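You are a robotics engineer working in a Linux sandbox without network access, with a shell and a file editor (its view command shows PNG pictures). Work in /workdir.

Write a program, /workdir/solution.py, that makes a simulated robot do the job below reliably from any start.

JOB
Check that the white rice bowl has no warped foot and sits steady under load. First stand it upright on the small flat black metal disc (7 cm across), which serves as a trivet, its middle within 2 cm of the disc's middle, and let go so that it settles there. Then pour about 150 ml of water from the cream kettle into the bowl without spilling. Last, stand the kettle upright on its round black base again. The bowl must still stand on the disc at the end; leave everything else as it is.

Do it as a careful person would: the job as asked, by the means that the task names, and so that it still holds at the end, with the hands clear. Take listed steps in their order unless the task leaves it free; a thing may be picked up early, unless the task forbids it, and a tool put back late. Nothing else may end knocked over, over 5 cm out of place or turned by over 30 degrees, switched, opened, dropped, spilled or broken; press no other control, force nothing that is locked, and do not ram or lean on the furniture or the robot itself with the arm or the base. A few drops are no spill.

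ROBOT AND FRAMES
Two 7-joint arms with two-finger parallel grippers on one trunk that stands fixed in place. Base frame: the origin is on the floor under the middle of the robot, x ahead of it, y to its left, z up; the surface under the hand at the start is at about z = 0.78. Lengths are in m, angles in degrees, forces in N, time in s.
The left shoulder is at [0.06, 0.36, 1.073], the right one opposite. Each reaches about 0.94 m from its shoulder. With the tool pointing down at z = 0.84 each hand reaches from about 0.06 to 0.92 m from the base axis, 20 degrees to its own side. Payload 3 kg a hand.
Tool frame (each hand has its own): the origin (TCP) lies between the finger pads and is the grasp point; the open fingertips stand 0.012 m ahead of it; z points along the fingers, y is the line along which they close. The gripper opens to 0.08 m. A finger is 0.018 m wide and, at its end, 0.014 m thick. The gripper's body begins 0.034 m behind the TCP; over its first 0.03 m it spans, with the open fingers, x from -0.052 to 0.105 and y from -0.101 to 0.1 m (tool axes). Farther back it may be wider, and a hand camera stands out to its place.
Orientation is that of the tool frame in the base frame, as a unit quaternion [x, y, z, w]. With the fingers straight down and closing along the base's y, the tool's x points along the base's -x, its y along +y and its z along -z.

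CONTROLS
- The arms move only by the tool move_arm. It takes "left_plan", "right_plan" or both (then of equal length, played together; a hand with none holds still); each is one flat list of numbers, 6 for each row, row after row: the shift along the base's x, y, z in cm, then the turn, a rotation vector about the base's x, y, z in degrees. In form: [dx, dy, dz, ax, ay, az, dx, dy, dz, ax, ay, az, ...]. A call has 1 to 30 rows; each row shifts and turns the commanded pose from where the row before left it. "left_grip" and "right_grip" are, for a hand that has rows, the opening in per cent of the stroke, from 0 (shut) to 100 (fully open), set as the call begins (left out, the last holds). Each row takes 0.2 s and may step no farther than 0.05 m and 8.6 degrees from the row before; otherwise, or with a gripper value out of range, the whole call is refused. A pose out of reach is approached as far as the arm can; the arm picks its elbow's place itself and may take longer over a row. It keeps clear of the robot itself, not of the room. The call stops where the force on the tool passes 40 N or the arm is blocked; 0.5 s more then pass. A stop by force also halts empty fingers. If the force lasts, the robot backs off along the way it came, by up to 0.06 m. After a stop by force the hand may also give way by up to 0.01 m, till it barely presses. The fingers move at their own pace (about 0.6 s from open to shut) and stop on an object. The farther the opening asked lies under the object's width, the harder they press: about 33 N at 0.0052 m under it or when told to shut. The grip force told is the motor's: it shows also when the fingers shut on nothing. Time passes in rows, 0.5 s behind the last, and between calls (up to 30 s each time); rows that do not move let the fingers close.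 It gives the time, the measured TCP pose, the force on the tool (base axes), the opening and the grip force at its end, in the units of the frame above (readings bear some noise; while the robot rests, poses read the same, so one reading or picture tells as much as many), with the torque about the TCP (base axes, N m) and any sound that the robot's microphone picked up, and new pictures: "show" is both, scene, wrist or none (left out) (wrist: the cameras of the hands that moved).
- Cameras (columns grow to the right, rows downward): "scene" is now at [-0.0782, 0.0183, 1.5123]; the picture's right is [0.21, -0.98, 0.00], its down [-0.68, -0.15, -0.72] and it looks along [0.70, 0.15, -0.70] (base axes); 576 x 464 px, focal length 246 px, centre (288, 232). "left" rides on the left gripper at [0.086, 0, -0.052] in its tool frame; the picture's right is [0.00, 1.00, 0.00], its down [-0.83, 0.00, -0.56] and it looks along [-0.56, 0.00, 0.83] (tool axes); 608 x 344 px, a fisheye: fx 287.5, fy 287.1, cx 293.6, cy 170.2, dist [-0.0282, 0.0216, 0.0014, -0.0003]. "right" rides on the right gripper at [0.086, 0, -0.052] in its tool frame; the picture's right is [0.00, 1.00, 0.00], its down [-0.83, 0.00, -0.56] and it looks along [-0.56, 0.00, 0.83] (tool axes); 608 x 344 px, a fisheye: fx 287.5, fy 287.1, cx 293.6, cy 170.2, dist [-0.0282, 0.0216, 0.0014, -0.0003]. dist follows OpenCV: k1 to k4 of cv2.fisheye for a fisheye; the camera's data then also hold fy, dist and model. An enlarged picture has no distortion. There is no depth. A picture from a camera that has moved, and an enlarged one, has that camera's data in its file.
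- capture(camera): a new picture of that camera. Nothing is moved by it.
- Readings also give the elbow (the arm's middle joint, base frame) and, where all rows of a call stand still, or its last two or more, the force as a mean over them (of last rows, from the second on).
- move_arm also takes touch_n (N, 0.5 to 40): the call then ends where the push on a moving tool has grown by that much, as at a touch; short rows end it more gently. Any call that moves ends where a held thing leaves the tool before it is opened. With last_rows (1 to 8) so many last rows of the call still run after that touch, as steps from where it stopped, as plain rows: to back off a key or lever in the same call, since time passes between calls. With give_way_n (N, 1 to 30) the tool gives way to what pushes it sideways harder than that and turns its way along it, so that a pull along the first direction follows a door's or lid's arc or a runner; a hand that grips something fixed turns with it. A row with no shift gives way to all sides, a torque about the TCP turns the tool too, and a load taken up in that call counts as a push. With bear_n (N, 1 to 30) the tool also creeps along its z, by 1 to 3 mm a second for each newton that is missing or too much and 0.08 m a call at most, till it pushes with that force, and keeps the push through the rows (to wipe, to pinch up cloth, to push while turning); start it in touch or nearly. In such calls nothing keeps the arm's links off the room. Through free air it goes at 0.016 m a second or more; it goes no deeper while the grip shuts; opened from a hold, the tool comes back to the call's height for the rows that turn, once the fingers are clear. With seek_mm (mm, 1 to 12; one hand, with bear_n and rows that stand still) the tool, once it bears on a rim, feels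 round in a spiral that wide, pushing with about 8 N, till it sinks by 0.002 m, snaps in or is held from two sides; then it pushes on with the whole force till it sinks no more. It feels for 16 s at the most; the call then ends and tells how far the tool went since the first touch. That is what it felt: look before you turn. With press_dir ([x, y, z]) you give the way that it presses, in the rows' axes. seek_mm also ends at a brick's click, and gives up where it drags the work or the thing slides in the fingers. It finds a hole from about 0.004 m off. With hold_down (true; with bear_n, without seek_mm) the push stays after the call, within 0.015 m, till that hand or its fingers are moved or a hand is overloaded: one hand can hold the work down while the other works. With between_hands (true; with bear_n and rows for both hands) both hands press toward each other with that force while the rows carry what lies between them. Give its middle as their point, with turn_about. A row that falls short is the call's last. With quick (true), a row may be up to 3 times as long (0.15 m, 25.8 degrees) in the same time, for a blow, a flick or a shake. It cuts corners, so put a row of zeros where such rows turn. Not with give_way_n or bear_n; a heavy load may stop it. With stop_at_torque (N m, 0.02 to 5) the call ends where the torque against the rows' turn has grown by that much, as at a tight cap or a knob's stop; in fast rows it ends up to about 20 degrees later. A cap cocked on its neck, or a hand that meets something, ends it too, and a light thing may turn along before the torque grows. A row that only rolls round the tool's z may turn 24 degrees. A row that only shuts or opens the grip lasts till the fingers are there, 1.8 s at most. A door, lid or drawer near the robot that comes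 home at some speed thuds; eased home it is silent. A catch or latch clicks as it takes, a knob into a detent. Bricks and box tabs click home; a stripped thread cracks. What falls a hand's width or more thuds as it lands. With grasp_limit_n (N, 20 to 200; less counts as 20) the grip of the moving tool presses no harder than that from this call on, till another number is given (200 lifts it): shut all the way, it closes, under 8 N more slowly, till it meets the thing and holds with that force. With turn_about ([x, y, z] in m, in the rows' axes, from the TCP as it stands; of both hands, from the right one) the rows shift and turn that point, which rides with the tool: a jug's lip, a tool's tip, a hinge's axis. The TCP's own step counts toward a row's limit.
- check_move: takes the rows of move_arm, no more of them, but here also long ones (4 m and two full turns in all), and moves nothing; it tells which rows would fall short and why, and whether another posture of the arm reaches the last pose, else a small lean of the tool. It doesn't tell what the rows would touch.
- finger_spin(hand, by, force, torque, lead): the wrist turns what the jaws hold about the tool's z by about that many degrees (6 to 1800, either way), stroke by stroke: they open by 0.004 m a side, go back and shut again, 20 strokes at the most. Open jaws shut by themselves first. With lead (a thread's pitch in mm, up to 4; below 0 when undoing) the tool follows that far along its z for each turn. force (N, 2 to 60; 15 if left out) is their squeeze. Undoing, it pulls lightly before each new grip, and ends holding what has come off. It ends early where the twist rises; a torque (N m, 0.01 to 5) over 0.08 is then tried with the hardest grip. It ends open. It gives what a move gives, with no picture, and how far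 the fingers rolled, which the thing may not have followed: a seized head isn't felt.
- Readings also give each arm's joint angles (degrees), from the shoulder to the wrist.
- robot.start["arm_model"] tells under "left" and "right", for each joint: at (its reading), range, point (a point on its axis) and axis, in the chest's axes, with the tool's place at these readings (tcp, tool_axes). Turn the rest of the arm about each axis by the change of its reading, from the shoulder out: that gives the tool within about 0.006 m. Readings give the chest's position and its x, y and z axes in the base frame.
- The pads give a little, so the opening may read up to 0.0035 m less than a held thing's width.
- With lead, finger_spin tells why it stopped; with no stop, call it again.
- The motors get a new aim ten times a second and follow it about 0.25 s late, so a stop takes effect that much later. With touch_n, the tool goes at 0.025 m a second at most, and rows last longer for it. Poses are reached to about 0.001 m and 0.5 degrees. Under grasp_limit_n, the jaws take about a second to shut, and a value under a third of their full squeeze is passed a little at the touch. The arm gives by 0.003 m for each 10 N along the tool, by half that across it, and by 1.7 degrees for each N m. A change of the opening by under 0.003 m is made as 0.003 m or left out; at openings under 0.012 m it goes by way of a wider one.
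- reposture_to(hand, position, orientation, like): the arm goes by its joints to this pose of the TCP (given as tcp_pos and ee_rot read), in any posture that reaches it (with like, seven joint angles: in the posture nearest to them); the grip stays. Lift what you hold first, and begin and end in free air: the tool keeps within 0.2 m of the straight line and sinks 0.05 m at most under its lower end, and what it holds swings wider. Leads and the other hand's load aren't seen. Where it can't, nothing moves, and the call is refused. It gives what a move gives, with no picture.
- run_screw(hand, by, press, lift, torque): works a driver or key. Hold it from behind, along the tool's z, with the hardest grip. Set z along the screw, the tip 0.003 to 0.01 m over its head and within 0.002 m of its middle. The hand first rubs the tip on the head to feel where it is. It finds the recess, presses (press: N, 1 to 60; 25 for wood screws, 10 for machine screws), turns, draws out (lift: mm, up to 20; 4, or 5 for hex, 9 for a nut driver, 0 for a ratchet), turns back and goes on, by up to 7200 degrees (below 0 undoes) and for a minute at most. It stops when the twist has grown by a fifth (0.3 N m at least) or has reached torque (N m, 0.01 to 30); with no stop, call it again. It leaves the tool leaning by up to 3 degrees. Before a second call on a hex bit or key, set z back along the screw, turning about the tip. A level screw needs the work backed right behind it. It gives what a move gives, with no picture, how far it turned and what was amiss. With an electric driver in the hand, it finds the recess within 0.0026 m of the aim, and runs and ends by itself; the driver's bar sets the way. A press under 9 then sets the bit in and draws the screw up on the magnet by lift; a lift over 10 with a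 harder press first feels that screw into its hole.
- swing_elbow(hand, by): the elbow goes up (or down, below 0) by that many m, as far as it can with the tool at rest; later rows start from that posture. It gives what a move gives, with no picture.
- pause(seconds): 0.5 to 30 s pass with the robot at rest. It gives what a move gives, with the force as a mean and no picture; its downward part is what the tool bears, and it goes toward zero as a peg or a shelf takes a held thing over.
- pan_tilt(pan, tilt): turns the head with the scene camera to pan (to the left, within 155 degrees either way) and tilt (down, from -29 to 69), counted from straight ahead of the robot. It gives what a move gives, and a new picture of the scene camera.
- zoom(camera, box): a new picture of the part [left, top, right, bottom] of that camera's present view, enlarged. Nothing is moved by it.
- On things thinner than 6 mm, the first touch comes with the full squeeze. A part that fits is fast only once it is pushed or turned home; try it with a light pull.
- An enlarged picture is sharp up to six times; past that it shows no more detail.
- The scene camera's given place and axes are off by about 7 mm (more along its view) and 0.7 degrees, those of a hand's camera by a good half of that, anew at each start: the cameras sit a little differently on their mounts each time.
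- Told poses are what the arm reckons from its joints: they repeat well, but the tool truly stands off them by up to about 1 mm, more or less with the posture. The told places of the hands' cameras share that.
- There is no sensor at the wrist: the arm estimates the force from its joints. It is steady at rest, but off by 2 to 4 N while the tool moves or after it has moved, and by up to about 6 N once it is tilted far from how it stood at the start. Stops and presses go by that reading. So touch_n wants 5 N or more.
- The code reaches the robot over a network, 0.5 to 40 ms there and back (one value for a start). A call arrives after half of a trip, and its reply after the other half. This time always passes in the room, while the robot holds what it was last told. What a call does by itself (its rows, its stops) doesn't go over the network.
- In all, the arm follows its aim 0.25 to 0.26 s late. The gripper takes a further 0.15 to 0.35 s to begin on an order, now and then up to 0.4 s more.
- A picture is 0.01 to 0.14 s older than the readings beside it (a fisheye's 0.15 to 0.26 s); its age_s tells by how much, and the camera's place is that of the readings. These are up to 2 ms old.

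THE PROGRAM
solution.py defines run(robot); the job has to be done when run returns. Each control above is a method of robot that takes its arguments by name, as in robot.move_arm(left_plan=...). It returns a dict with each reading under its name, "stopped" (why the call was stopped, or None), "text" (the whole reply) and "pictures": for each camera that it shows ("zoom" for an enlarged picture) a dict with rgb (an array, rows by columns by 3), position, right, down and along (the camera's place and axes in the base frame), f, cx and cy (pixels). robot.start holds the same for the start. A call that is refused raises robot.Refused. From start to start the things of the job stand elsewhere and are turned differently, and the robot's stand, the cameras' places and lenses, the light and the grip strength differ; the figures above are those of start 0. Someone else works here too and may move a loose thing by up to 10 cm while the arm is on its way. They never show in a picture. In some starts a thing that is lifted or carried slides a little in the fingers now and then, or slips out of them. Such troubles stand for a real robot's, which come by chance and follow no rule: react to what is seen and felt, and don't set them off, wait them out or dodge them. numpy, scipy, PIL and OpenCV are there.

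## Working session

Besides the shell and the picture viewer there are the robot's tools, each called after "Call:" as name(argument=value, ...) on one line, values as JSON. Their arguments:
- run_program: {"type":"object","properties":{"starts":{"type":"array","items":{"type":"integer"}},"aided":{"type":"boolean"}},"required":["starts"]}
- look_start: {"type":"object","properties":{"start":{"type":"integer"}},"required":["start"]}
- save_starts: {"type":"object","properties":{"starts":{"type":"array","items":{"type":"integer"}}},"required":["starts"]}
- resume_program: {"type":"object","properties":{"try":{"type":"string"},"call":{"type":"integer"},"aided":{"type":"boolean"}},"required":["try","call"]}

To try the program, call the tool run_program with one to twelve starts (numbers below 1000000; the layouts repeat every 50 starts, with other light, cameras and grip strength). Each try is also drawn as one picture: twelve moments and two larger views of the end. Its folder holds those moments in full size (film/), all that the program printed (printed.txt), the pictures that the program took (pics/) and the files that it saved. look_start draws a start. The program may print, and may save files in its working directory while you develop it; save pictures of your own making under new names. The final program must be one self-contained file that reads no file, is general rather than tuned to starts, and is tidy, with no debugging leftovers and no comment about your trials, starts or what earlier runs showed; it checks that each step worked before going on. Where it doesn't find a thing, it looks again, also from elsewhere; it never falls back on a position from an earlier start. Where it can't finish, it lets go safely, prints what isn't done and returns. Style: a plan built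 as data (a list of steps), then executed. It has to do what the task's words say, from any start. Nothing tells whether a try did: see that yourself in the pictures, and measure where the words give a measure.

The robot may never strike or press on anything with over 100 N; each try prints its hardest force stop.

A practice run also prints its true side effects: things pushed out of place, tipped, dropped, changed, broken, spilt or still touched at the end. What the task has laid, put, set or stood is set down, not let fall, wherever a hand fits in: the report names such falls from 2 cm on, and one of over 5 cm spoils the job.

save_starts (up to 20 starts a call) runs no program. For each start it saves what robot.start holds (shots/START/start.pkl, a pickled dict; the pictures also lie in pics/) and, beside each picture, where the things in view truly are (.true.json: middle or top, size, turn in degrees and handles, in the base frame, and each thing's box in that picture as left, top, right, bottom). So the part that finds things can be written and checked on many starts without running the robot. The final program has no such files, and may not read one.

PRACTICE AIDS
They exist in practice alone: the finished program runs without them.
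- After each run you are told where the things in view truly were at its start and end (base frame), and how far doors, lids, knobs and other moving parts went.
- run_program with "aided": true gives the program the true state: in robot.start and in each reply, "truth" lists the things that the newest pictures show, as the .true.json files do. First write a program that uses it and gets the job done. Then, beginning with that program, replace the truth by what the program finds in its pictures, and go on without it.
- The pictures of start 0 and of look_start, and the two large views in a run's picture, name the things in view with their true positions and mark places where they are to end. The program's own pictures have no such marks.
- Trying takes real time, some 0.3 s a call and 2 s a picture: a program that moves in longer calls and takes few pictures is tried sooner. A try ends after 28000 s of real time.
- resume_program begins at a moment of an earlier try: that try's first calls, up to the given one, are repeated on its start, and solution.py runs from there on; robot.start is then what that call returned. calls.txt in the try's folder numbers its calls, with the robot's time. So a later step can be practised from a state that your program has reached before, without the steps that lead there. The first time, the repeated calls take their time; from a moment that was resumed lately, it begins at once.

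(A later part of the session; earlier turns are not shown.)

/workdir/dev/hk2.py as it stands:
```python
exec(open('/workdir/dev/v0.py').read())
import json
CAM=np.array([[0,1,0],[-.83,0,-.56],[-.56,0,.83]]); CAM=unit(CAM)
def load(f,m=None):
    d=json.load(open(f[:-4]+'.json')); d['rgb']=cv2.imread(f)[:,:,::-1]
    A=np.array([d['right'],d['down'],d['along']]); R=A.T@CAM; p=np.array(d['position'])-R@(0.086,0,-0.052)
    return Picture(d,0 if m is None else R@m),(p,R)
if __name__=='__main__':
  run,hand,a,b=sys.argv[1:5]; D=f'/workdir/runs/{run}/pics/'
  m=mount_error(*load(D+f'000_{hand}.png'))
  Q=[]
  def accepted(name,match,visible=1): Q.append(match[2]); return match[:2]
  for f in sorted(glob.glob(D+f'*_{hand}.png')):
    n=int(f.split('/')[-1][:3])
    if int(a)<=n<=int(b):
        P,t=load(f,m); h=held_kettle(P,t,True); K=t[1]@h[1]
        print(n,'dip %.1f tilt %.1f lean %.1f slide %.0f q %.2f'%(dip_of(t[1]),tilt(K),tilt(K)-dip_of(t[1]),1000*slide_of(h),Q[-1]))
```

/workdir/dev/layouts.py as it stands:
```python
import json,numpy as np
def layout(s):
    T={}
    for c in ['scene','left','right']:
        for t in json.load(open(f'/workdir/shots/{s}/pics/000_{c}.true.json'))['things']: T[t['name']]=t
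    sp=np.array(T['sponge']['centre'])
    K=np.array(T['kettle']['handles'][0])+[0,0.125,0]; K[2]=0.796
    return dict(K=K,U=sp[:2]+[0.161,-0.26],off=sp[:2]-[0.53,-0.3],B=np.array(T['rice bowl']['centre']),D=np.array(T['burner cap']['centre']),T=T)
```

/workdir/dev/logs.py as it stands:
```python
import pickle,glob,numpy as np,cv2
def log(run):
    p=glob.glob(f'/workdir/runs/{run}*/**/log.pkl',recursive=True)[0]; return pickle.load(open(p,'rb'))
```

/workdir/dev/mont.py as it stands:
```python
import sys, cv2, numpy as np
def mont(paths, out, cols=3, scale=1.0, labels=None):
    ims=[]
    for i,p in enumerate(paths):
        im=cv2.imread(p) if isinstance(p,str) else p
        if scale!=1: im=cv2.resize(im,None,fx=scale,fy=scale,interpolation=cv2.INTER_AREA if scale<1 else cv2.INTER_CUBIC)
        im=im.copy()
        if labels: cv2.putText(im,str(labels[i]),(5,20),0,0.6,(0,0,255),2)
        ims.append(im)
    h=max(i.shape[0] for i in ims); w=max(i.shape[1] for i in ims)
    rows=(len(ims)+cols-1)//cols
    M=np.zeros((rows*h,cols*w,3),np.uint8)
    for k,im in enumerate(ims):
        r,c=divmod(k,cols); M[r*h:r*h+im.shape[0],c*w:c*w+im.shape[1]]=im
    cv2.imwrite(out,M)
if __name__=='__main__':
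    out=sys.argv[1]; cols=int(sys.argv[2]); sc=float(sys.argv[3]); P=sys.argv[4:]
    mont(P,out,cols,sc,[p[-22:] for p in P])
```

View /tmp/m.png

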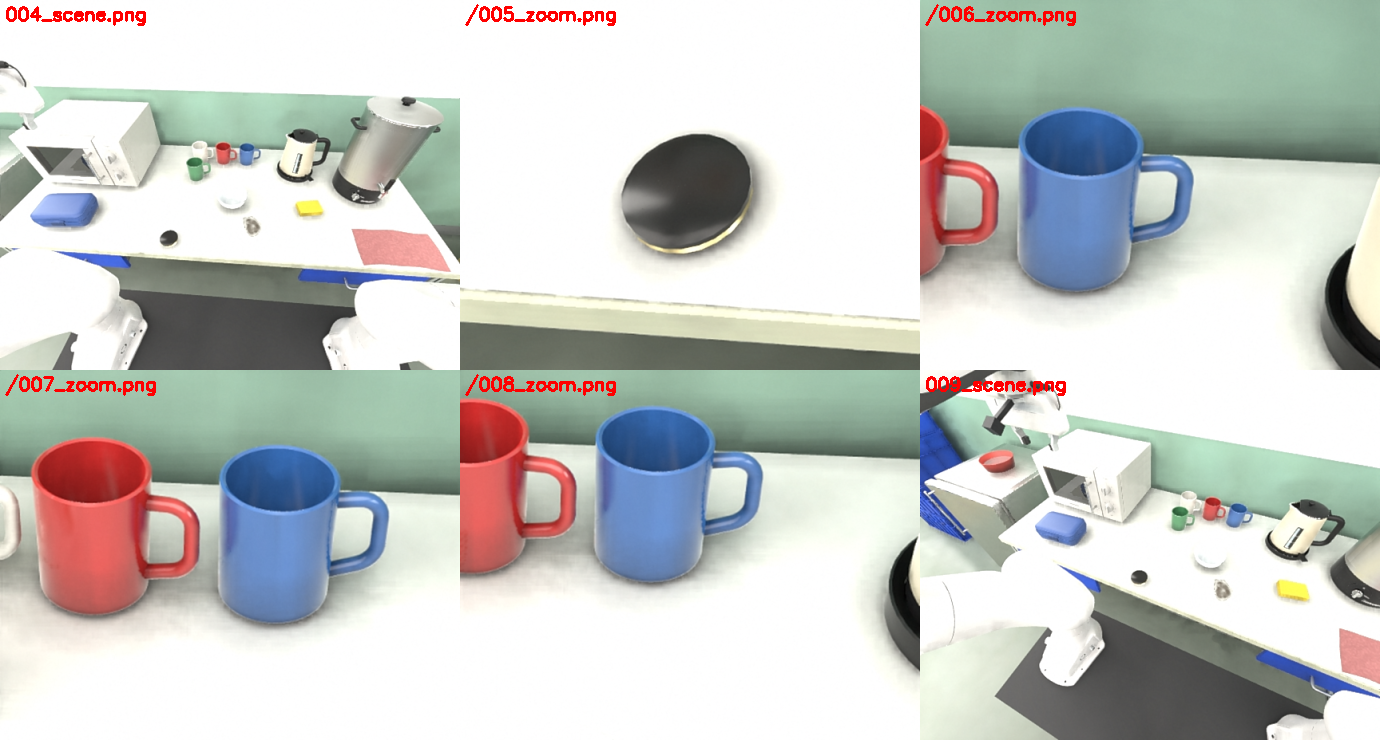

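Call:
run_program(starts=[642,643,646,648,618,603,625,613,645,644,626,600])

```text
start 642: the program ran to its end; ended at 285 s after 170 calls; force stops 0; side effects: none; picture: runs/073_start642/film.png
truly, at the start (base frame, m): rice bowl middle [0.781, 0.104, 0.812], turned 142.0 degrees; burner cap middle [0.506, 0.076, 0.788], turned -92.0 degrees; kettle middle [0.894, -0.123, 0.894], turned -90.0 degrees; urn lid middle [0.741, -0.51, 1.187], turned -90.0 degrees; urn tap lever middle [0.585, -0.51, 0.953], turned to 0.0 degrees (shut 0.0, open 60.0); sponge middle [0.58, -0.25, 0.795]; urn heat dial middle [0.632, -0.45, 0.831], turned to 180.0 degrees (shut 180.0, open 0.0); kettle lid middle [0.895, -0.095, 0.995], turned to -0.0 degrees (shut 0.0, open 82.0); urn middle [0.715, -0.51, 0.975], turned -90.0 degrees; kettle switch middle [0.797, -0.147, 0.818], turned to -0.0 degrees (shut 0.0, open 14.0); microwave power dial middle [0.64, 0.597, 0.974], turned to 180.0 degrees (shut 0.0, open 180.0)
truly, at the end (base frame, m): rice bowl middle [0.509, 0.07, 0.828], turned 109.0 degrees; burner cap middle [0.506, 0.076, 0.788], turned -92.0 degrees; kettle middle [0.877, -0.07, 0.894], turned 127.0 degrees; urn tap lever middle [0.585, -0.51, 0.953], turned to 0.0 degrees (shut 0.0, open 60.0); urn lid middle [0.741, -0.51, 1.187], turned -90.0 degrees; microwave power dial middle [0.64, 0.597, 0.974], turned to 180.0 degrees (shut 0.0, open 180.0)
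truly, parts that move: urn tap lever turns from 0 (shut) to 60 (open) degrees: 0 at the start, 0 to 0 on the way, 0 at the end; urn heat dial turns from 180 (shut) to 0 (open) degrees: 180 at the start, 180 to 180 on the way, 180 at the end; kettle lid turns from 0 (shut) to 82 (open) degrees: -0 at the start, -0 to -0 on the way, -0 at the end; kettle switch turns from 0 (shut) to 14 (open) degrees: -0 at the start, -0 to -0 on the way, 0 at the end; microwave power dial turns from 0 (shut) to 180 (open) degrees: 180 at the start, 180 to 180 on the way, 180 at the end; microwave timer dial turns from 0 (shut) to 300 (open) degrees: -0 at the start, -0 to -0 on the way, -0 at the end
Done: the bowl stands on the disc with about 152 ml, the kettle on its base.

start 643: the program ran to its end; ended at 375 s after 258 calls; force stops 0; side effects: none; picture: runs/073_start643/film.png
truly, at the start (base frame, m): rice bowl middle [0.627, -0.06, 0.812], turned -93.0 degrees; burner cap middle [0.344, 0.217, 0.788], turned -98.0 degrees; kettle middle [0.79, -0.274, 0.894], turned -90.0 degrees; urn tap lever middle [0.535, -0.51, 0.953], turned to 0.0 degrees (shut 0.0, open 60.0); urn lid middle [0.691, -0.51, 1.187], turned -90.0 degrees; kettle lid middle [0.791, -0.246, 0.995], turned to -0.0 degrees (shut 0.0, open 82.0); urn heat dial middle [0.582, -0.45, 0.831], turned to 180.0 degrees (shut 180.0, open 0.0); sponge middle [0.53, -0.25, 0.795]; kettle switch middle [0.693, -0.298, 0.818], turned to -0.0 degrees (shut 0.0, open 14.0); urn middle [0.665, -0.51, 0.975], turned -90.0 degrees; mug middle [0.713, 0.241, 0.828], turned -80.0 degrees; kettle base middle [0.79, -0.243, 0.791], turned -90.0 degrees; mug middle [0.846, 0.116, 0.828],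 turned -103.0 degrees; mug middle [0.851, -0.01, 0.828], turned -86.0 degrees; mug middle [0.849, 0.24, 0.828], turned -92.0 degrees; tea towel middle [0.371, -0.553, 0.781], its own corners [[0.291, -0.4, 0.782], [0.289, -0.696, 0.781], [0.442, -0.703, 0.781], [0.444, -0.407, 0.782]], 100% lying open
truly, at the end (base frame, m): rice bowl middle [0.349, 0.218, 0.828], turned -18.0 degrees; burner cap middle [0.344, 0.217, 0.788], turned -98.0 degrees; kettle middle [0.773, -0.219, 0.894], turned 124.0 degrees; urn lid middle [0.691, -0.51, 1.187], turned -90.0 degrees; urn tap lever middle [0.535, -0.51, 0.953], turned to 0.0 degrees (shut 0.0, open 60.0); microwave power dial middle [0.59, 0.597, 0.974], turned to 180.0 degrees (shut 0.0, open 180.0)
truly, parts that move: urn tap lever turns from 0 (shut) to 60 (open) degrees: 0 at the start, 0 to 0 on the way, 0 at the end; kettle lid turns from 0 (shut) to 82 (open) degrees: -0 at the start, -0 to 2.6 on the way, -0 at the end; urn heat dial turns from 180 (shut) to 0 (open) degrees: 180 at the start, 180 to 180 on the way, 180 at the end; kettle switch turns from 0 (shut) to 14 (open) degrees: -0 at the start, -0 to -0 on the way, 0 at the end; microwave power dial turns from 0 (shut) to 180 (open) degrees: 180 at the start, 180 to 180 on the way, 180 at the end; tea table right drawer slides from 0 (shut) to 320 (open) mm: 0 at the start, 0 to 0 on the way, 0 at the end; microwave timer dial turns from 0 (shut) to 300 (open) degrees: -0 at the start, -0 to -0 on the way, -0 at the end; lunch box lid turns from 0 (shut) to 105 (open) degrees: -0 at the start, -0 to -0 on the way, -0 at the end
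Done: the bowl stands on the disc with about 154 ml, the kettle on its base.

start 646: the program ran to its end; ended at 318 s after 234 calls; force stops 0; side effects: none; picture: runs/073_start646/film.png
truly, at the start (base frame, m): rice bowl middle [0.478, 0.172, 0.812], turned 98.0 degrees; burner cap middle [0.518, 0.341, 0.788], turned 121.0 degrees; kettle middle [0.79, -0.139, 0.894], turned -90.0 degrees; kettle lid middle [0.791, -0.111, 0.995], turned to -0.0 degrees (shut 0.0, open 82.0); kettle switch middle [0.693, -0.163, 0.818], turned to -0.0 degrees (shut 0.0, open 14.0); urn lid middle [0.691, -0.56, 1.187], turned -90.0 degrees; microwave power dial middle [0.59, 0.547, 0.974], turned to 180.0 degrees (shut 0.0, open 180.0); sponge middle [0.53, -0.3, 0.795]; kettle base middle [0.79, -0.108, 0.791], turned -90.0 degrees; urn tap lever middle [0.535, -0.56, 0.953], turned to 0.0 degrees (shut 0.0, open 60.0); microwave timer dial middle [0.59, 0.547, 0.877], turned to -0.0 degrees (shut 0.0, open 300.0); mug middle [0.713, 0.376, 0.828], turned -80.0 degrees; urn heat dial middle [0.582, -0.5, 0.831], turned to 180.0 degrees (shut 180.0, open 0.0)
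truly, at the end (base frame, m): rice bowl middle [0.52, 0.343, 0.828], turned 85.0 degrees; burner cap middle [0.518, 0.341, 0.788], turned 121.0 degrees; kettle middle [0.759, -0.107, 0.894], turned 177.0 degrees; urn lid middle [0.691, -0.56, 1.187], turned -90.0 degrees; urn tap lever middle [0.535, -0.56, 0.953], turned to 0.0 degrees (shut 0.0, open 60.0); microwave power dial middle [0.59, 0.547, 0.974], turned to 180.0 degrees (shut 0.0, open 180.0)
truly, parts that move: kettle lid turns from 0 (shut) to 82 (open) degrees: -0 at the start, -0 to -0 on the way, -0 at the end; kettle switch turns from 0 (shut) to 14 (open) degrees: -0 at the start, -0 to -0 on the way, 0 at the end; microwave power dial turns from 0 (shut) to 180 (open) degrees: 180 at the start, 180 to 180 on the way, 180 at the end; urn tap lever turns from 0 (shut) to 60 (open) degrees: 0 at the start, 0 to 0 on the way, 0 at the end; microwave timer dial turns from 0 (shut) to 300 (open) degrees: -0 at the start, -0 to -0 on the way, -0 at the end; urn heat dial turns from 180 (shut) to 0 (open) degrees: 180 at the start, 180 to 180 on the way, 180 at the end; lunch box lid turns from 0 (shut) to 105 (open) degrees: -0 at the start, -0 to -0 on the way, -0 at the end; tea table left drawer slides from 0 (shut) to 320 (open) mm: -0 at the start, -0 to -0 on the way, -0 at the end
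Done: the bowl stands on the disc with about 180 ml, the kettle on its base.

start 648: the program ran to its end; ended at 293 s after 176 calls; force stops 0; side effects: none; picture: runs/073_start648/film.png
truly, at the start (base frame, m): rice bowl middle [0.55, 0.125, 0.812], turned -105.0 degrees; burner cap middle [0.395, 0.449, 0.788], turned 162.0 degrees; kettle middle [0.757, -0.123, 0.894], turned -90.0 degrees; kettle lid middle [0.758, -0.095, 0.995], turned to -0.0 degrees (shut 0.0, open 82.0); kettle switch middle [0.66, -0.147, 0.818], turned to -0.0 degrees (shut 0.0, open 14.0); microwave power dial middle [0.59, 0.597, 0.974], turned to 180.0 degrees (shut 0.0, open 180.0); mug middle [0.68, 0.392, 0.828], turned -80.0 degrees; kettle base middle [0.757, -0.092, 0.791], turned -90.0 degrees; sponge middle [0.53, -0.25, 0.795]; microwave timer dial middle [0.59, 0.597, 0.877], turned to -0.0 degrees (shut 0.0, open 300.0); mug middle [0.813, 0.267, 0.828], turned -103.0 degrees; mug middle [0.816, 0.391, 0.828], turned -92.0 degrees; mug middle [0.818, 0.141, 0.828], turned -86.0 degrees; urn lid middle [0.691, -0.51, 1.187], turned -90.0 degrees; urn heat dial middle [0.582, -0.45, 0.831], turned to 180.0 degrees (shut 180.0, open 0.0); urn tap lever middle [0.535, -0.51, 0.953], turned to 0.0 degrees (shut 0.0, open 60.0)
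truly, at the end (base frame, m): rice bowl middle [0.397, 0.448, 0.828], turned -100.0 degrees; burner cap middle [0.395, 0.449, 0.788], turned 162.0 degrees; kettle middle [0.728, -0.09, 0.894], turned 175.0 degrees; urn lid middle [0.691, -0.51, 1.187], turned -90.0 degrees; urn tap lever middle [0.535, -0.51, 0.953], turned to 0.0 degrees (shut 0.0, open 60.0); microwave power dial middle [0.59, 0.597, 0.974], turned to 180.0 degrees (shut 0.0, open 180.0)
truly, parts that move: kettle lid turns from 0 (shut) to 82 (open) degrees: -0 at the start, -0 to -0 on the way, -0 at the end; kettle switch turns from 0 (shut) to 14 (open) degrees: -0 at the start, -0 to -0 on the way, 0 at the end; microwave power dial turns from 0 (shut) to 180 (open) degrees: 180 at the start, 180 to 180 on the way, 180 at the end; microwave timer dial turns from 0 (shut) to 300 (open) degrees: -0 at the start, -0 to -0 on the way, -0 at the end; urn heat dial turns from 180 (shut) to 0 (open) degrees: 180 at the start, 180 to 180 on the way, 180 at the end; urn tap lever turns from 0 (shut) to 60 (open) degrees: 0 at the start, 0 to 0 on the way, 0 at the end; lunch box lid turns from 0 (shut) to 105 (open) degrees: -0 at the start, -0 to -0 on the way, -0 at the end; tea table left drawer slides from 0 (shut) to 320 (open) mm: -0 at the start, -0 to -0 on the way, -0 at the end
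Done: the bowl stands on the disc with about 153 ml, the kettle on its base.

start 618: the program ran to its end; ended at 318 s after 190 calls; force stops 0; side effects: none; picture: runs/073_start618/film.png
truly, at the start (base frame, m): rice bowl middle [0.643, 0.044, 0.812], turned 35.0 degrees; burner cap middle [0.402, -0.124, 0.788], turned 101.0 degrees; kettle middle [0.84, -0.295, 0.894], turned -90.0 degrees; sponge middle [0.58, -0.3, 0.795]; urn tap lever middle [0.585, -0.56, 0.953], turned to 0.0 degrees (shut 0.0, open 60.0); mug middle [0.763, 0.22, 0.828], turned -80.0 degrees; kettle lid middle [0.841, -0.267, 0.995], turned to -0.0 degrees (shut 0.0, open 82.0); urn heat dial middle [0.632, -0.5, 0.831], turned to 180.0 degrees (shut 180.0, open 0.0); kettle switch middle [0.743, -0.319, 0.818], turned to -0.0 degrees (shut 0.0, open 14.0); mug middle [0.896, 0.095, 0.828], turned -103.0 degrees; mug middle [0.899, 0.219, 0.828], turned -92.0 degrees; mug middle [0.901, -0.031, 0.828], turned -86.0 degrees; urn middle [0.715, -0.56, 0.975], turned -90.0 degrees
truly, at the end (base frame, m): rice bowl middle [0.408, -0.126, 0.828], turned -4.0 degrees; burner cap middle [0.402, -0.124, 0.788], turned 101.0 degrees; kettle middle [0.824, -0.239, 0.894], turned 127.0 degrees; urn tap lever middle [0.585, -0.56, 0.953], turned to 0.0 degrees (shut 0.0, open 60.0); urn lid middle [0.741, -0.56, 1.187], turned -90.0 degrees; microwave power dial middle [0.64, 0.547, 0.974], turned to 180.0 degrees (shut 0.0, open 180.0)
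truly, parts that move: urn tap lever turns from 0 (shut) to 60 (open) degrees: 0 at the start, 0 to 0 on the way, 0 at the end; kettle lid turns from 0 (shut) to 82 (open) degrees: -0 at the start, -0 to 1.6 on the way, -0 at the end; urn heat dial turns from 180 (shut) to 0 (open) degrees: 180 at the start, 180 to 180 on the way, 180 at the end; kettle switch turns from 0 (shut) to 14 (open) degrees: -0 at the start, -0 to -0 on the way, 0 at the end; microwave power dial turns from 0 (shut) to 180 (open) degrees: 180 at the start, 180 to 180 on the way, 180 at the end
Done: the bowl stands on the disc with about 144 ml, the kettle on its base.

start 603: the program ran to its end; ended at 303 s after 212 calls; force stops 0; side effects: none; picture: runs/073_start603/film.png
truly, at the start (base frame, m): rice bowl middle [0.621, 0.127, 0.812], turned 157.0 degrees; burner cap middle [0.481, 0.113, 0.788], turned -179.0 degrees; kettle middle [0.79, -0.097, 0.894], turned -90.0 degrees; kettle lid middle [0.791, -0.069, 0.995], turned to -0.0 degrees (shut 0.0, open 82.0); kettle switch middle [0.693, -0.121, 0.818], turned to -0.0 degrees (shut 0.0, open 14.0); sponge middle [0.53, -0.3, 0.795]; kettle base middle [0.79, -0.066, 0.791], turned -90.0 degrees; microwave power dial middle [0.59, 0.547, 0.974], turned to 180.0 degrees (shut 0.0, open 180.0); urn lid middle [0.691, -0.56, 1.187], turned -90.0 degrees; urn heat dial middle [0.582, -0.5, 0.831], turned to 180.0 degrees (shut 180.0, open 0.0); urn tap lever middle [0.535, -0.56, 0.953], turned to 0.0 degrees (shut 0.0, open 60.0); microwave timer dial middle [0.59, 0.547, 0.877], turned to -0.0 degrees (shut 0.0, open 300.0)
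truly, at the end (base frame, m): rice bowl middle [0.487, 0.108, 0.828], turned 144.0 degrees; burner cap middle [0.481, 0.113, 0.788], turned -179.0 degrees; kettle middle [0.772, -0.041, 0.894], turned 124.0 degrees; urn lid middle [0.691, -0.56, 1.187], turned -90.0 degrees; urn tap lever middle [0.535, -0.56, 0.953], turned to 0.0 degrees (shut 0.0, open 60.0); microwave power dial middle [0.59, 0.547, 0.974], turned to 180.0 degrees (shut 0.0, open 180.0)
truly, parts that move: kettle lid turns from 0 (shut) to 82 (open) degrees: -0 at the start, -0 to -0 on the way, -0 at the end; kettle switch turns from 0 (shut) to 14 (open) degrees: -0 at the start, -0 to -0 on the way, 0 at the end; microwave power dial turns from 0 (shut) to 180 (open) degrees: 180 at the start, 180 to 180 on the way, 180 at the end; urn heat dial turns from 180 (shut) to 0 (open) degrees: 180 at the start, 180 to 180 on the way, 180 at the end; urn tap lever turns from 0 (shut) to 60 (open) degrees: 0 at the start, 0 to 0 on the way, 0 at the end; microwave timer dial turns from 0 (shut) to 300 (open) degrees: -0 at the start, -0 to -0 on the way, -0 at the end; lunch box lid turns from 0 (shut) to 105 (open) degrees: -0 at the start, -0 to -0 on the way, -0 at the end
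Done: the bowl stands on the disc with about 152 ml, the kettle on its base.

start 625: the program ran to its end; ended at 348 s after 196 calls; force stops 0; side effects: none; picture: runs/073_start625/film.png
truly, at the start (base frame, m): rice bowl middle [0.655, -0.087, 0.812], turned -166.0 degrees; burner cap middle [0.465, -0.102, 0.788], turned 49.0 degrees; kettle middle [0.79, -0.329, 0.894], turned -90.0 degrees; sponge middle [0.53, -0.3, 0.795]; urn tap lever middle [0.535, -0.56, 0.953], turned to 0.0 degrees (shut 0.0, open 60.0); kettle lid middle [0.791, -0.301, 0.995], turned to -0.0 degrees (shut 0.0, open 82.0); urn heat dial middle [0.582, -0.5, 0.831], turned to 180.0 degrees (shut 180.0, open 0.0); kettle switch middle [0.693, -0.353, 0.818], turned to -0.0 degrees (shut 0.0, open 14.0); urn middle [0.665, -0.56, 0.975], turned -90.0 degrees; mug middle [0.713, 0.186, 0.828], turned -80.0 degrees
truly, at the end (base frame, m): rice bowl middle [0.469, -0.107, 0.828], turned 162.0 degrees; burner cap middle [0.465, -0.102, 0.788], turned 49.0 degrees; kettle middle [0.772, -0.272, 0.894], turned 127.0 degrees; urn lid middle [0.691, -0.56, 1.187], turned -90.0 degrees; urn tap lever middle [0.535, -0.56, 0.953], turned to 0.0 degrees (shut 0.0, open 60.0); microwave power dial middle [0.59, 0.547, 0.974], turned to 180.0 degrees (shut 0.0, open 180.0)
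truly, parts that move: urn tap lever turns from 0 (shut) to 60 (open) degrees: 0 at the start, 0 to 0 on the way, 0 at the end; kettle lid turns from 0 (shut) to 82 (open) degrees: -0 at the start, -0 to 2.1 on the way, -0 at the end; urn heat dial turns from 180 (shut) to 0 (open) degrees: 180 at the start, 180 to 180 on the way, 180 at the end; kettle switch turns from 0 (shut) to 14 (open) degrees: -0 at the start, -0 to -0 on the way, 0 at the end; microwave power dial turns from 0 (shut) to 180 (open) degrees: 180 at the start, 180 to 180 on the way, 180 at the end
Done: the bowl stands on the disc with about 147 ml, the kettle on its base.

start 613: the program ran to its end; ended at 375 s after 209 calls; force stops 0; side effects: none; picture: runs/073_start613/film.png
truly, at the start (base frame, m): rice bowl middle [0.654, -0.075, 0.812], turned -124.0 degrees; burner cap middle [0.537, 0.219, 0.788], turned 61.0 degrees; kettle middle [0.84, -0.325, 0.894], turned -90.0 degrees; urn tap lever middle [0.585, -0.56, 0.953], turned to 0.0 degrees (shut 0.0, open 60.0); sponge middle [0.58, -0.3, 0.795]; kettle lid middle [0.841, -0.297, 0.995], turned to -0.0 degrees (shut 0.0, open 82.0); urn lid middle [0.741, -0.56, 1.187], turned -90.0 degrees; mug middle [0.763, 0.19, 0.828], turned -80.0 degrees; urn heat dial middle [0.632, -0.5, 0.831], turned to 180.0 degrees (shut 180.0, open 0.0); kettle switch middle [0.743, -0.349, 0.818], turned to -0.0 degrees (shut 0.0, open 14.0); urn middle [0.715, -0.56, 0.975], turned -90.0 degrees; mug middle [0.896, 0.065, 0.828], turned -103.0 degrees; mug middle [0.899, 0.189, 0.828], turned -92.0 degrees; microwave power dial middle [0.64, 0.547, 0.974], turned to 180.0 degrees (shut 0.0, open 180.0)
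truly, at the end (base frame, m): rice bowl middle [0.545, 0.217, 0.828], turned -112.0 degrees; burner cap middle [0.537, 0.219, 0.788], turned 61.0 degrees; kettle middle [0.823, -0.275, 0.894], turned 129.0 degrees; urn tap lever middle [0.585, -0.56, 0.953], turned to 0.0 degrees (shut 0.0, open 60.0); urn lid middle [0.741, -0.56, 1.187], turned -90.0 degrees; microwave power dial middle [0.64, 0.547, 0.974], turned to 180.0 degrees (shut 0.0, open 180.0)
truly, parts that move: urn tap lever turns from 0 (shut) to 60 (open) degrees: 0 at the start, 0 to 0 on the way, 0 at the end; kettle lid turns from 0 (shut) to 82 (open) degrees: -0 at the start, -0 to 1.9 on the way, -0 at the end; urn heat dial turns from 180 (shut) to 0 (open) degrees: 180 at the start, 180 to 180 on the way, 180 at the end; kettle switch turns from 0 (shut) to 14 (open) degrees: -0 at the start, -0 to -0 on the way, 0 at the end; microwave power dial turns from 0 (shut) to 180 (open) degrees: 180 at the start, 180 to 180 on the way, 180 at the end; tea table right drawer slides from 0 (shut) to 320 (open) mm: 0 at the start, 0 to 0 on the way, 0 at the end; microwave timer dial turns from 0 (shut) to 300 (open) degrees: -0 at the start, -0 to -0 on the way, -0 at the end; lunch box lid turns from 0 (shut) to 105 (open) degrees: -0 at the start, -0 to -0 on the way, -0 at the end
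Done: the bowl stands on the disc with about 145 ml, the kettle on its base.

start 645: the program ran to its end; ended at 112 s after 250 calls; force stops 0; side effects: none; picture: runs/073_start645/film.png
truly, at the start (base frame, m): rice bowl middle [0.545, 0.036, 0.812], turned -126.0 degrees; burner cap middle [0.344, 0.268, 0.788], turned -35.0 degrees; kettle middle [0.79, -0.305, 0.894], turned -90.0 degrees; kettle lid middle [0.791, -0.277, 0.995], turned to -0.0 degrees (shut 0.0, open 82.0); urn lid middle [0.691, -0.56, 1.187], turned -90.0 degrees; urn tap lever middle [0.535, -0.56, 0.953], turned to 0.0 degrees (shut 0.0, open 60.0); mug middle [0.713, 0.21, 0.828], turned -80.0 degrees; sponge middle [0.53, -0.3, 0.795]; kettle switch middle [0.693, -0.329, 0.818], turned to -0.0 degrees (shut 0.0, open 14.0); urn heat dial middle [0.582, -0.5, 0.831], turned to 180.0 degrees (shut 180.0, open 0.0); microwave power dial middle [0.59, 0.547, 0.974], turned to 180.0 degrees (shut 0.0, open 180.0); mug middle [0.846, 0.085, 0.828], turned -103.0 degrees; mug middle [0.849, 0.209, 0.828], turned -92.0 degrees; urn middle [0.665, -0.56, 0.975], turned -90.0 degrees
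truly, at the end (base frame, m): rice bowl middle [0.545, 0.036, 0.812], turned -126.0 degrees; burner cap middle [0.344, 0.268, 0.788], turned -35.0 degrees; kettle middle [0.79, -0.305, 0.894], turned -90.0 degrees; urn lid middle [0.691, -0.56, 1.187], turned -90.0 degrees; urn tap lever middle [0.535, -0.56, 0.953], turned to 0.0 degrees (shut 0.0, open 60.0); microwave power dial middle [0.59, 0.547, 0.974], turned to 180.0 degrees (shut 0.0, open 180.0)
truly, parts that move: kettle lid turns from 0 (shut) to 82 (open) degrees: -0 at the start, -0 to -0 on the way, -0 at the end; urn tap lever turns from 0 (shut) to 60 (open) degrees: 0 at the start, 0 to 0 on the way, 0 at the end; kettle switch turns from 0 (shut) to 14 (open) degrees: -0 at the start, -0 to -0 on the way, -0 at the end; urn heat dial turns from 180 (shut) to 0 (open) degrees: 180 at the start, 180 to 180 on the way, 180 at the end; microwave power dial turns from 0 (shut) to 180 (open) degrees: 180 at the start, 180 to 180 on the way, 180 at the end
Could not find the things: the bowl, the disc or the kettle is not to be seen.
Could not find the things: the bowl, the disc or the kettle is not to be seen.
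Could not find the things: the bowl, the disc or the kettle is not to be seen.
Could not find the things: the bowl, the disc or the kettle is not to be seen.
Could not find the things: the bowl, the disc or the kettle is not to be seen.
Could not find the things: the bowl, the disc or the kettle is not to be seen.
Could not find the things: the bowl, the disc or the kettle is not to be seen.
Could not find the things: the bowl, the disc or the kettle is not to be seen.
Could not find the things: the bowl, the disc or the kettle is not to be seen.
Could not find the things: the bowl, the disc or the kettle is not to be seen.
Could not find the things: the bowl, the disc or the kettle is not to be seen.
Could not find the things: the bowl, the disc or the kettle is not to be seen.
Not done: standing the bowl on the disc; pouring 150 ml into the bowl

start 644: the program ran to its end; ended at 277 s after 160 calls; force stops 0; side effects: none; picture: runs/073_start644/film.png
truly, at the start (base frame, m): rice bowl middle [0.589, 0.119, 0.812], turned 112.0 degrees; burner cap middle [0.35, 0.24, 0.788], turned 51.0 degrees; kettle middle [0.79, -0.052, 0.894], turned -90.0 degrees; kettle lid middle [0.791, -0.024, 0.995], turned to -0.0 degrees (shut 0.0, open 82.0); kettle switch middle [0.693, -0.076, 0.818], turned to -0.0 degrees (shut 0.0, open 14.0); sponge middle [0.53, -0.25, 0.795]; microwave power dial middle [0.59, 0.597, 0.974], turned to 180.0 degrees (shut 0.0, open 180.0); kettle base middle [0.79, -0.021, 0.791], turned -90.0 degrees; urn tap lever middle [0.535, -0.51, 0.953], turned to 0.0 degrees (shut 0.0, open 60.0); microwave timer dial middle [0.59, 0.597, 0.877], turned to -0.0 degrees (shut 0.0, open 300.0); urn heat dial middle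 [0.582, -0.45, 0.831], turned to 180.0 degrees (shut 180.0, open 0.0); urn lid middle [0.691, -0.51, 1.187], turned -90.0 degrees; mug middle [0.713, 0.463, 0.828], turned -80.0 degrees
truly, at the end (base frame, m): rice bowl middle [0.351, 0.242, 0.828], turned 131.0 degrees; burner cap middle [0.35, 0.24, 0.788], turned 51.0 degrees; kettle middle [0.761, -0.028, 0.894], turned -173.0 degrees; urn lid middle [0.691, -0.51, 1.187], turned -90.0 degrees; urn tap lever middle [0.535, -0.51, 0.953], turned to 0.0 degrees (shut 0.0, open 60.0); microwave power dial middle [0.59, 0.597, 0.974], turned to 180.0 degrees (shut 0.0, open 180.0)
truly, parts that move: kettle lid turns from 0 (shut) to 82 (open) degrees: -0 at the start, -0 to -0 on the way, -0 at the end; kettle switch turns from 0 (shut) to 14 (open) degrees: -0 at the start, -0 to -0 on the way, 0 at the end; microwave power dial turns from 0 (shut) to 180 (open) degrees: 180 at the start, 180 to 180 on the way, 180 at the end; urn tap lever turns from 0 (shut) to 60 (open) degrees: 0 at the start, 0 to 0 on the way, 0 at the end; microwave timer dial turns from 0 (shut) to 300 (open) degrees: -0 at the start, -0 to -0 on the way, -0 at the end; urn heat dial turns from 180 (shut) to 0 (open) degrees: 180 at the start, 180 to 180 on the way, 180 at the end
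Done: the bowl stands on the disc with about 144 ml, the kettle on its base.

start 626: the program ran to its end; ended at 277 s after 165 calls; force stops 0; side effects: none; picture: runs/073_start626/film.png
truly, at the start (base frame, m): rice bowl middle [0.617, 0.167, 0.812], turned 89.0 degrees; burner cap middle [0.379, 0.462, 0.788], turned -54.0 degrees; kettle middle [0.79, -0.117, 0.894], turned -90.0 degrees; kettle lid middle [0.791, -0.089, 0.995], turned to -0.0 degrees (shut 0.0, open 82.0); microwave power dial middle [0.59, 0.547, 0.974], turned to 180.0 degrees (shut 0.0, open 180.0); microwave timer dial middle [0.59, 0.547, 0.877], turned to -0.0 degrees (shut 0.0, open 300.0); mug middle [0.713, 0.398, 0.828], turned -80.0 degrees; kettle switch middle [0.693, -0.141, 0.818], turned to -0.0 degrees (shut 0.0, open 14.0); kettle base middle [0.79, -0.086, 0.791], turned -90.0 degrees; sponge middle [0.53, -0.3, 0.795]; mug middle [0.846, 0.273, 0.828], turned -103.0 degrees; mug middle [0.849, 0.397, 0.828], turned -92.0 degrees
truly, at the end (base frame, m): rice bowl middle [0.381, 0.459, 0.828], turned 174.0 degrees; burner cap middle [0.379, 0.462, 0.788], turned -54.0 degrees; kettle middle [0.76, -0.089, 0.894], turned -174.0 degrees; urn lid middle [0.691, -0.56, 1.187], turned -90.0 degrees; urn tap lever middle [0.535, -0.56, 0.953], turned to 0.0 degrees (shut 0.0, open 60.0); microwave power dial middle [0.59, 0.547, 0.974], turned to 180.0 degrees (shut 0.0, open 180.0)
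truly, parts that move: kettle lid turns from 0 (shut) to 82 (open) degrees: -0 at the start, -0 to -0 on the way, -0 at the end; microwave power dial turns from 0 (shut) to 180 (open) degrees: 180 at the start, 180 to 180 on the way, 180 at the end; microwave timer dial turns from 0 (shut) to 300 (open) degrees: -0 at the start, -0 to -0 on the way, -0 at the end; kettle switch turns from 0 (shut) to 14 (open) degrees: -0 at the start, -0 to -0 on the way, 0 at the end; urn tap lever turns from 0 (shut) to 60 (open) degrees: 0 at the start, 0 to 0 on the way, 0 at the end; lunch box lid turns from 0 (shut) to 105 (open) degrees: -0 at the start, -0 to -0 on the way, -0 at the end; tea table left drawer slides from 0 (shut) to 320 (open) mm: -0 at the start, -0 to -0 on the way, -0 at the end; microwave door turns from 0 (shut) to 100 (open) degrees: 0 at the start, 0 to 0 on the way, 0 at the end
Done: the bowl stands on the disc with about 144 ml, the kettle on its base.

start 600: the program ran to its end; ended at 289 s after 189 calls; force stops 0; side effects: none; picture: runs/073_start600/film.png
truly, at the start (base frame, m): rice bowl middle [0.587, 0.112, 0.812], turned 122.0 degrees; burner cap middle [0.376, 0.333, 0.788], turned -163.0 degrees; kettle middle [0.79, -0.129, 0.894], turned -90.0 degrees; kettle lid middle [0.791, -0.101, 0.995], turned to -0.0 degrees (shut 0.0, open 82.0); microwave power dial middle [0.59, 0.547, 0.974], turned to 180.0 degrees (shut 0.0, open 180.0); kettle switch middle [0.693, -0.153, 0.818], turned to -0.0 degrees (shut 0.0, open 14.0); mug middle [0.713, 0.386, 0.828], turned -80.0 degrees; microwave timer dial middle [0.59, 0.547, 0.877], turned to -0.0 degrees (shut 0.0, open 300.0); sponge middle [0.53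, -0.3, 0.795]; mug middle [0.846, 0.261, 0.828], turned -103.0 degrees
truly, at the end (base frame, m): rice bowl middle [0.378, 0.333, 0.828], turned 120.0 degrees; burner cap middle [0.376, 0.333, 0.788], turned -163.0 degrees; kettle middle [0.76, -0.097, 0.894], turned 180.0 degrees; urn lid middle [0.691, -0.56, 1.187], turned -90.0 degrees; urn tap lever middle [0.535, -0.56, 0.953], turned to 0.0 degrees (shut 0.0, open 60.0); microwave power dial middle [0.59, 0.547, 0.974], turned to 180.0 degrees (shut 0.0, open 180.0)
truly, parts that move: kettle lid turns from 0 (shut) to 82 (open) degrees: -0 at the start, -0 to -0 on the way, -0 at the end; microwave power dial turns from 0 (shut) to 180 (open) degrees: 180 at the start, 180 to 180 on the way, 180 at the end; kettle switch turns from 0 (shut) to 14 (open) degrees: -0 at the start, -0 to -0 on the way, 0 at the end; microwave timer dial turns from 0 (shut) to 300 (open) degrees: -0 at the start, -0 to -0 on the way, -0 at the end; urn tap lever turns from 0 (shut) to 60 (open) degrees: 0 at the start, 0 to 0 on the way, 0 at the end; lunch box lid turns from 0 (shut) to 105 (open) degrees: -0 at the start, -0 to -0 on the way, -0 at the end; tea table left drawer slides from 0 (shut) to 320 (open) mm: -0 at the start, -0 to -0 on the way, -0 at the end; urn heat dial turns from 180 (shut) to 0 (open) degrees: 180 at the start, 180 to 180 on the way, 180 at the end
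Done: the bowl stands on the disc with about 149 ml, the kettle on its base.
```

```bash
cd /workdir && md5sum solution.py && ls runs/073_start645/pics | grep png | head -24 | tr '\n' ' ' && python - <<'EOF'
import cv2,glob,numpy as np,sys
sys.path.insert(0,'dev')
from mont import mont
F=sorted(f for f in glob.glob('runs/073_start645/pics/*.png') if '000_' not in f)[:6]
mont([cv2.resize(cv2.imread(z),(460,370),interpolation=cv2.INTER_AREA) for z in F],'/tmp/m.png',3,1.0,[z[-13:] for z in F])
EOF
```

```text
d14d4a270345512d7b2d7d947fa519e8  solution.py
000_left.png 000_right.png 000_scene.png 004_scene.png 005_zoom.png 006_zoom.png 007_zoom.png 008_zoom.png 009_scene.png 010_zoom.png 011_zoom.png 012_zoom.png 013_zoom.png 014_scene.png 015_zoom.png 016_zoom.png 017_zoom.png 018_zoom.png 019_scene.png 020_zoom.png 021_zoom.png 022_zoom.png 023_zoom.png 024_scene.png 
```

View /tmp/m.png

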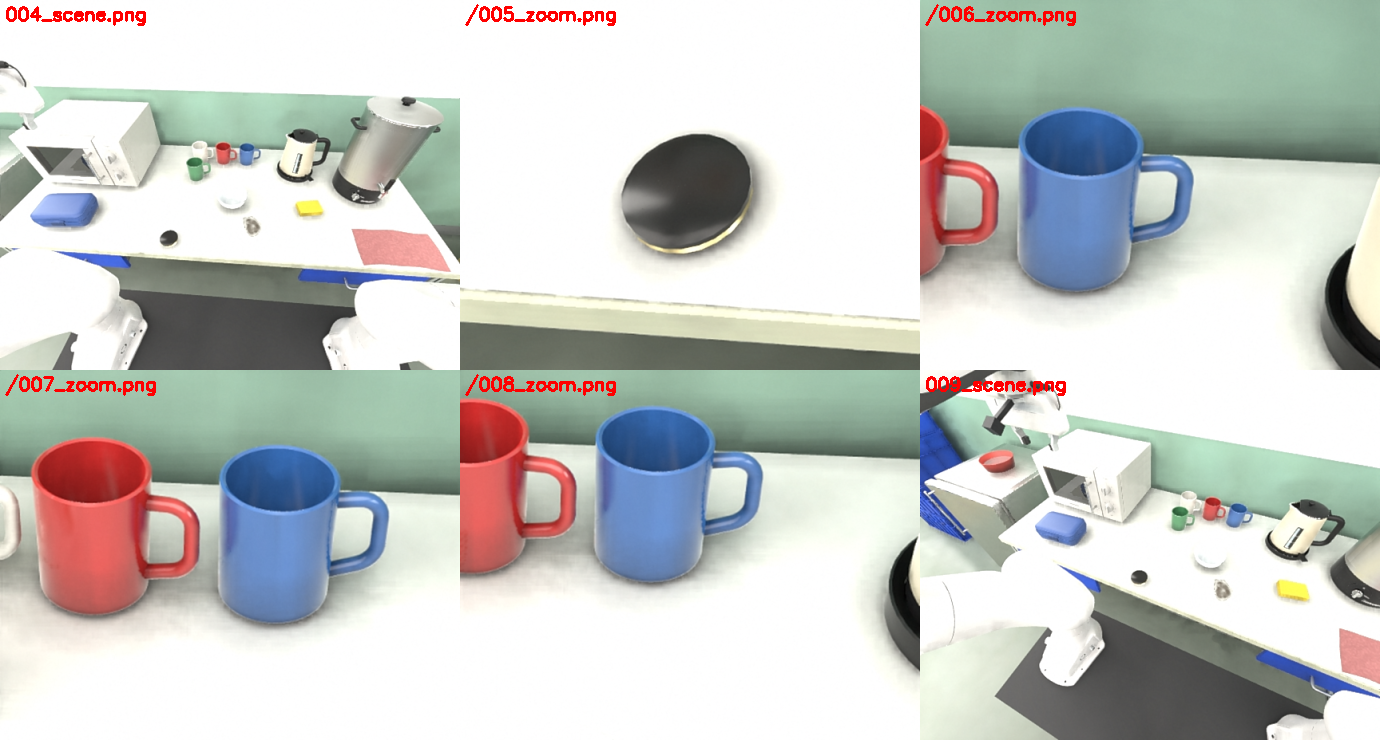

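```bash
cd /workdir && export OMP_NUM_THREADS=1 && ls shots | wc -l && cat > dev/expo.py <<'EOF'
import cv2,glob,numpy as np,re
R={}
for d in glob.glob('/workdir/shots/*')+glob.glob('/workdir/runs/*_start*'):
    n=int(re.findall(r'\d+',d)[-1])
    if n in R: continue
    try: ims=[cv2.imread(sorted(glob.glob(d+f'/pics/000_{c}.png'))[0]) for c in('scene','left','right')]
    except Exception: continue
    R[n]=[(im.min(2)>=250).mean() for im in ims]+[np.percentile(im.mean(2),80) for im in ims]+[(im.max(2)>=253).mean() for im in ims]
A=np.array(list(R.values())); N=np.array(list(R)); print(len(N))
for k,c in enumerate(('scene','left','right')):
    o=np.argsort(-A[:,3+k]); print(c,'p80 pct',np.percentile(A[:,3+k],[0,5,25,50,75,95,100]).round(),'top',[(int(N[i]),int(A[i,3+k]),round(A[i,k],2),round(A[i,6+k],2)) for i in o[:7]],'low',[(int(N[i]),int(A[i,3+k])) for i in o[-3:]])
EOF
python dev/expo.py; cat dev/sv.py | head -30; cat dev/v0.py
```

```text
70
200
scene p80 pct [119. 158. 174. 182. 191. 207. 255.] top [(645, 255, np.float64(0.48), np.float64(0.52)), (30, 254, np.float64(0.37), np.float64(0.38)), (513, 225, np.float64(0.05), np.float64(0.07)), (503, 214, np.float64(0.02), np.float64(0.05)), (94, 211, np.float64(0.05), np.float64(0.05)), (5, 210, np.float64(0.0), np.float64(0.02)), (242, 209, np.float64(0.03), np.float64(0.04))] low [(233, 145), (181, 140), (175, 118)]
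left p80 pct [132. 145. 158. 169. 182. 201. 217.] top [(612, 217, np.float64(0.02), np.float64(0.03)), (18, 215, np.float64(0.0), np.float64(0.0)), (600, 212, np.float64(0.01), np.float64(0.01)), (449, 205, np.float64(0.0), np.float64(0.0)), (644, 204, np.float64(0.0), np.float64(0.01)), (232, 203, np.float64(0.0), np.float64(0.0)), (226, 202, np.float64(0.0), np.float64(0.01))] low [(128, 137), (35, 132), (605, 131)]
right p80 pct [135. 143. 156. 165. 175. 193. 206.] top [(121, 206, np.float64(0.0), np.float64(0.0)), (4, 204, np.float64(0.0), np.float64(0.0)), (25, 202, np.float64(0.0), np.float64(0.0)), (615, 201, np.float64(0.0), np.float64(0.0)), (421, 199, np.float64(0.0), np.float64(0.0)), (408, 198, np.float64(0.0), np.float64(0.0)), (8, 196, np.float64(0.0), np.float64(0.0))] low [(648, 136), (85, 135), (244, 135)]
# offline survey on the saved starts (no zoom available: uses the start picture itself)
exec(open('/workdir/dev/an.py').read())
E=[e for e in fits('022') if e['tag'] in('kettle','disc') and not e['hand']]
seen=set()
for e in E:
    k=(e['run'],e['call'])
    if k in seen or e['i']>22: continue
    seen.add(k); P=e['P']; g=e['guess'][0]; t0=time.time(); n=e['tag']
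    if n=='kettle':
        M=[best_match(n,P,g,0.04,0.08,yaw=y,turn=35) for y in range(0,360,60)]; p,R,q=max(M,key=lambda m:m[2]); q0=sorted(m[2] for m in M)[::-1][:3]
    else: p,R,q=best_match(n,P,g,0.04,0.08); q0=[q]
    h=LOOKS[n][2]; ray=p+h*R[:,2]-P.eye; d=(g[2]-p[2])/ray[2]; p=p+ray*d
    print(e['run'][-3:],e['i'],n,np.round(q0,2),np.round((p-e['true'])[:2]*1000),'d%.0f'%(d*1000),'yaw %.1f'%bearing(R[:,0]),'%.1fs'%(time.time()-t0))
import sys,pickle,glob,time; sys.path.insert(0,'/workdir/dev')
exec('\n\n'.join(open(f).read() for f in sorted(glob.glob('/workdir/src/*.py'))))
from layouts import layout
from mont import mont
from logs import log
np.set_printoptions(precision=4,suppress=True,linewidth=200)
def start(s): return pickle.load(open(f'/workdir/shots/{s}/start.pkl','rb'))
def tool(st,h): return np.array(st[h+'_tcp_pos']),Rotation.from_quat(st[h+'_ee_rot']).as_matrix()
def overlay(pic,model,p,R,scale=2,crop=True):
    im=cv2.resize(np.asarray(pic.data['rgb'])[:,:,::-1],None,fx=scale,fy=scale,interpolation=cv2.INTER_CUBIC); U=[]
    for (pts,n),layer,step in model((pic.eye-p)@R):
        u,v=pic.project(p+pts@R.T)
        for a,b in zip(u,v):
            c=(int(round((a+.5)*scale*16-8)),int(round((b+.5)*scale*16-8))); cv2.circle(im,c,16,(0,0,255) if layer=='bright' else (0,200,0),-1,cv2.LINE_AA,4); U.append((a,b))
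    if crop:
        U=np.array(U)*scale; lo=np.maximum(U.min(0)-15,0).astype(int); hi=(U.max(0)+15).astype(int); im=im[lo[1]:hi[1],lo[0]:hi[0]]
    return im
ALL=list(range(40))+list(range(51,90,2))
def entries(run):
    G=log(run); st=G['start']; M={h:mount_error(Picture(st['pictures'][h]),tool(st,h)) for h in HANDS}
    for e in G['log']:
        e['run']=run; e['hand']=None; sh=0
        if e['pic'].get('model')=='fisheye':
            e['hand']=h=min(HANDS,key=lambda h:np.linalg.norm(np.subtract(e['rd'][h+'_tcp_pos'],e['pic']['position']))); e['tool']=tool(e['rd'],h); sh=e['tool'][1]@M[h]
        e['P']=Picture(e['pic'],sh); T=e['T']; k=T['kettle']
        e['K']=at_height(np.array(k['handles'][0])-0.125*heading(k['yaw']),SEAT); e['spout']=wrap(k['yaw']+180)
        e['B']=np.array(T['rice bowl']['centre']); e['D']=at_height(T['burner cap']['centre'],TABLE)
    return G['log']
def fitsq(im,w=460,h=340):
    s=min(w/im.shape[1],h/im.shape[0]); return cv2.resize(im,None,fx=s,fy=s,interpolation=cv2.INTER_AREA)
```

```bash
cd /workdir && export OMP_NUM_THREADS=1 && python dev/wz2.py 073_start646 && python dev/wz.py 073_start646 0.52 0.343 | sed 's/[0-9][0-9][0-9]://g'; python dev/hk2.py 070_start620 left 140 232 | awk '{printf "%s d%s t%s q%s | ",$1,$3,$5,$11}'
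```

```text
073 646 first [d81.1] (d87 102 104 116 130 -> 128) (d94 155 154 159 160 -> 179)
0 [d0.3] [d0.4] [d-7.2] [d19.5] [d34.7] [d46.1] 0 [d48.9] 0 [d51.7] 0 [d54.6] 0 [d57.4] 0 [d60.5] 0 [d63.4] 0 [d66.3] 0 [d69.5] 0 [d72.6] 0 [d75.4] 0 [d78.2] 0 [d81.1] 38 [d83.4] 63 74 84 88 [d84.0] 90 90 [d85.1] 102 97 [d86.0] 102 104 [d86.7] 116 130 [d75.5] 128 [d78.6] 128 [d81.7] 142 142 [d84.3] 128 [d85.4] 127 142 142 142 [d86.2] 145 144 [d86.9] 144 142 [d87.8] 133 131 [d88.4] 132 146 144 [d89.2] 146 145 [d90.1] 147 148 [d91.1] 145 149 [d91.6] 150 148 [d92.3] 149 137 [d93.2] 150 152 153 153 155 [d93.9] 158 160 [d75.9] 180 [d0.8] [d-9.9] [d-0.1]
141 d75.0 t71.5 q0.46 | 143 d78.0 t74.1 q0.45 | 145 d80.9 t76.8 q0.44 | 154 d82.3 t76.7 q0.43 | 158 d83.5 t76.8 q0.46 | 162 d84.1 t76.5 q0.47 | 166 d85.2 t76.9 q0.46 | 170 d86.0 t77.8 q0.47 | 175 d75.2 t71.5 q0.47 | 177 d78.0 t74.0 q0.49 | 179 d80.9 t75.7 q0.44 | 181 d83.9 t77.3 q0.48 | 184 d84.8 t76.1 q0.47 | 188 d85.5 t76.6 q0.47 | 192 d86.3 t78.3 q0.48 | 196 d87.2 t78.3 q0.47 | 200 d88.0 t76.7 q0.44 | 204 d88.8 t77.3 q0.43 | 209 d89.6 t77.8 q0.43 | 213 d90.5 t77.8 q0.42 | 217 d91.2 t77.7 q0.40 | 221 d92.0 t78.3 q0.39 | 225 d92.8 t79.1 q0.39 | 232 d77.9 t74.0 q0.51 | 
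```

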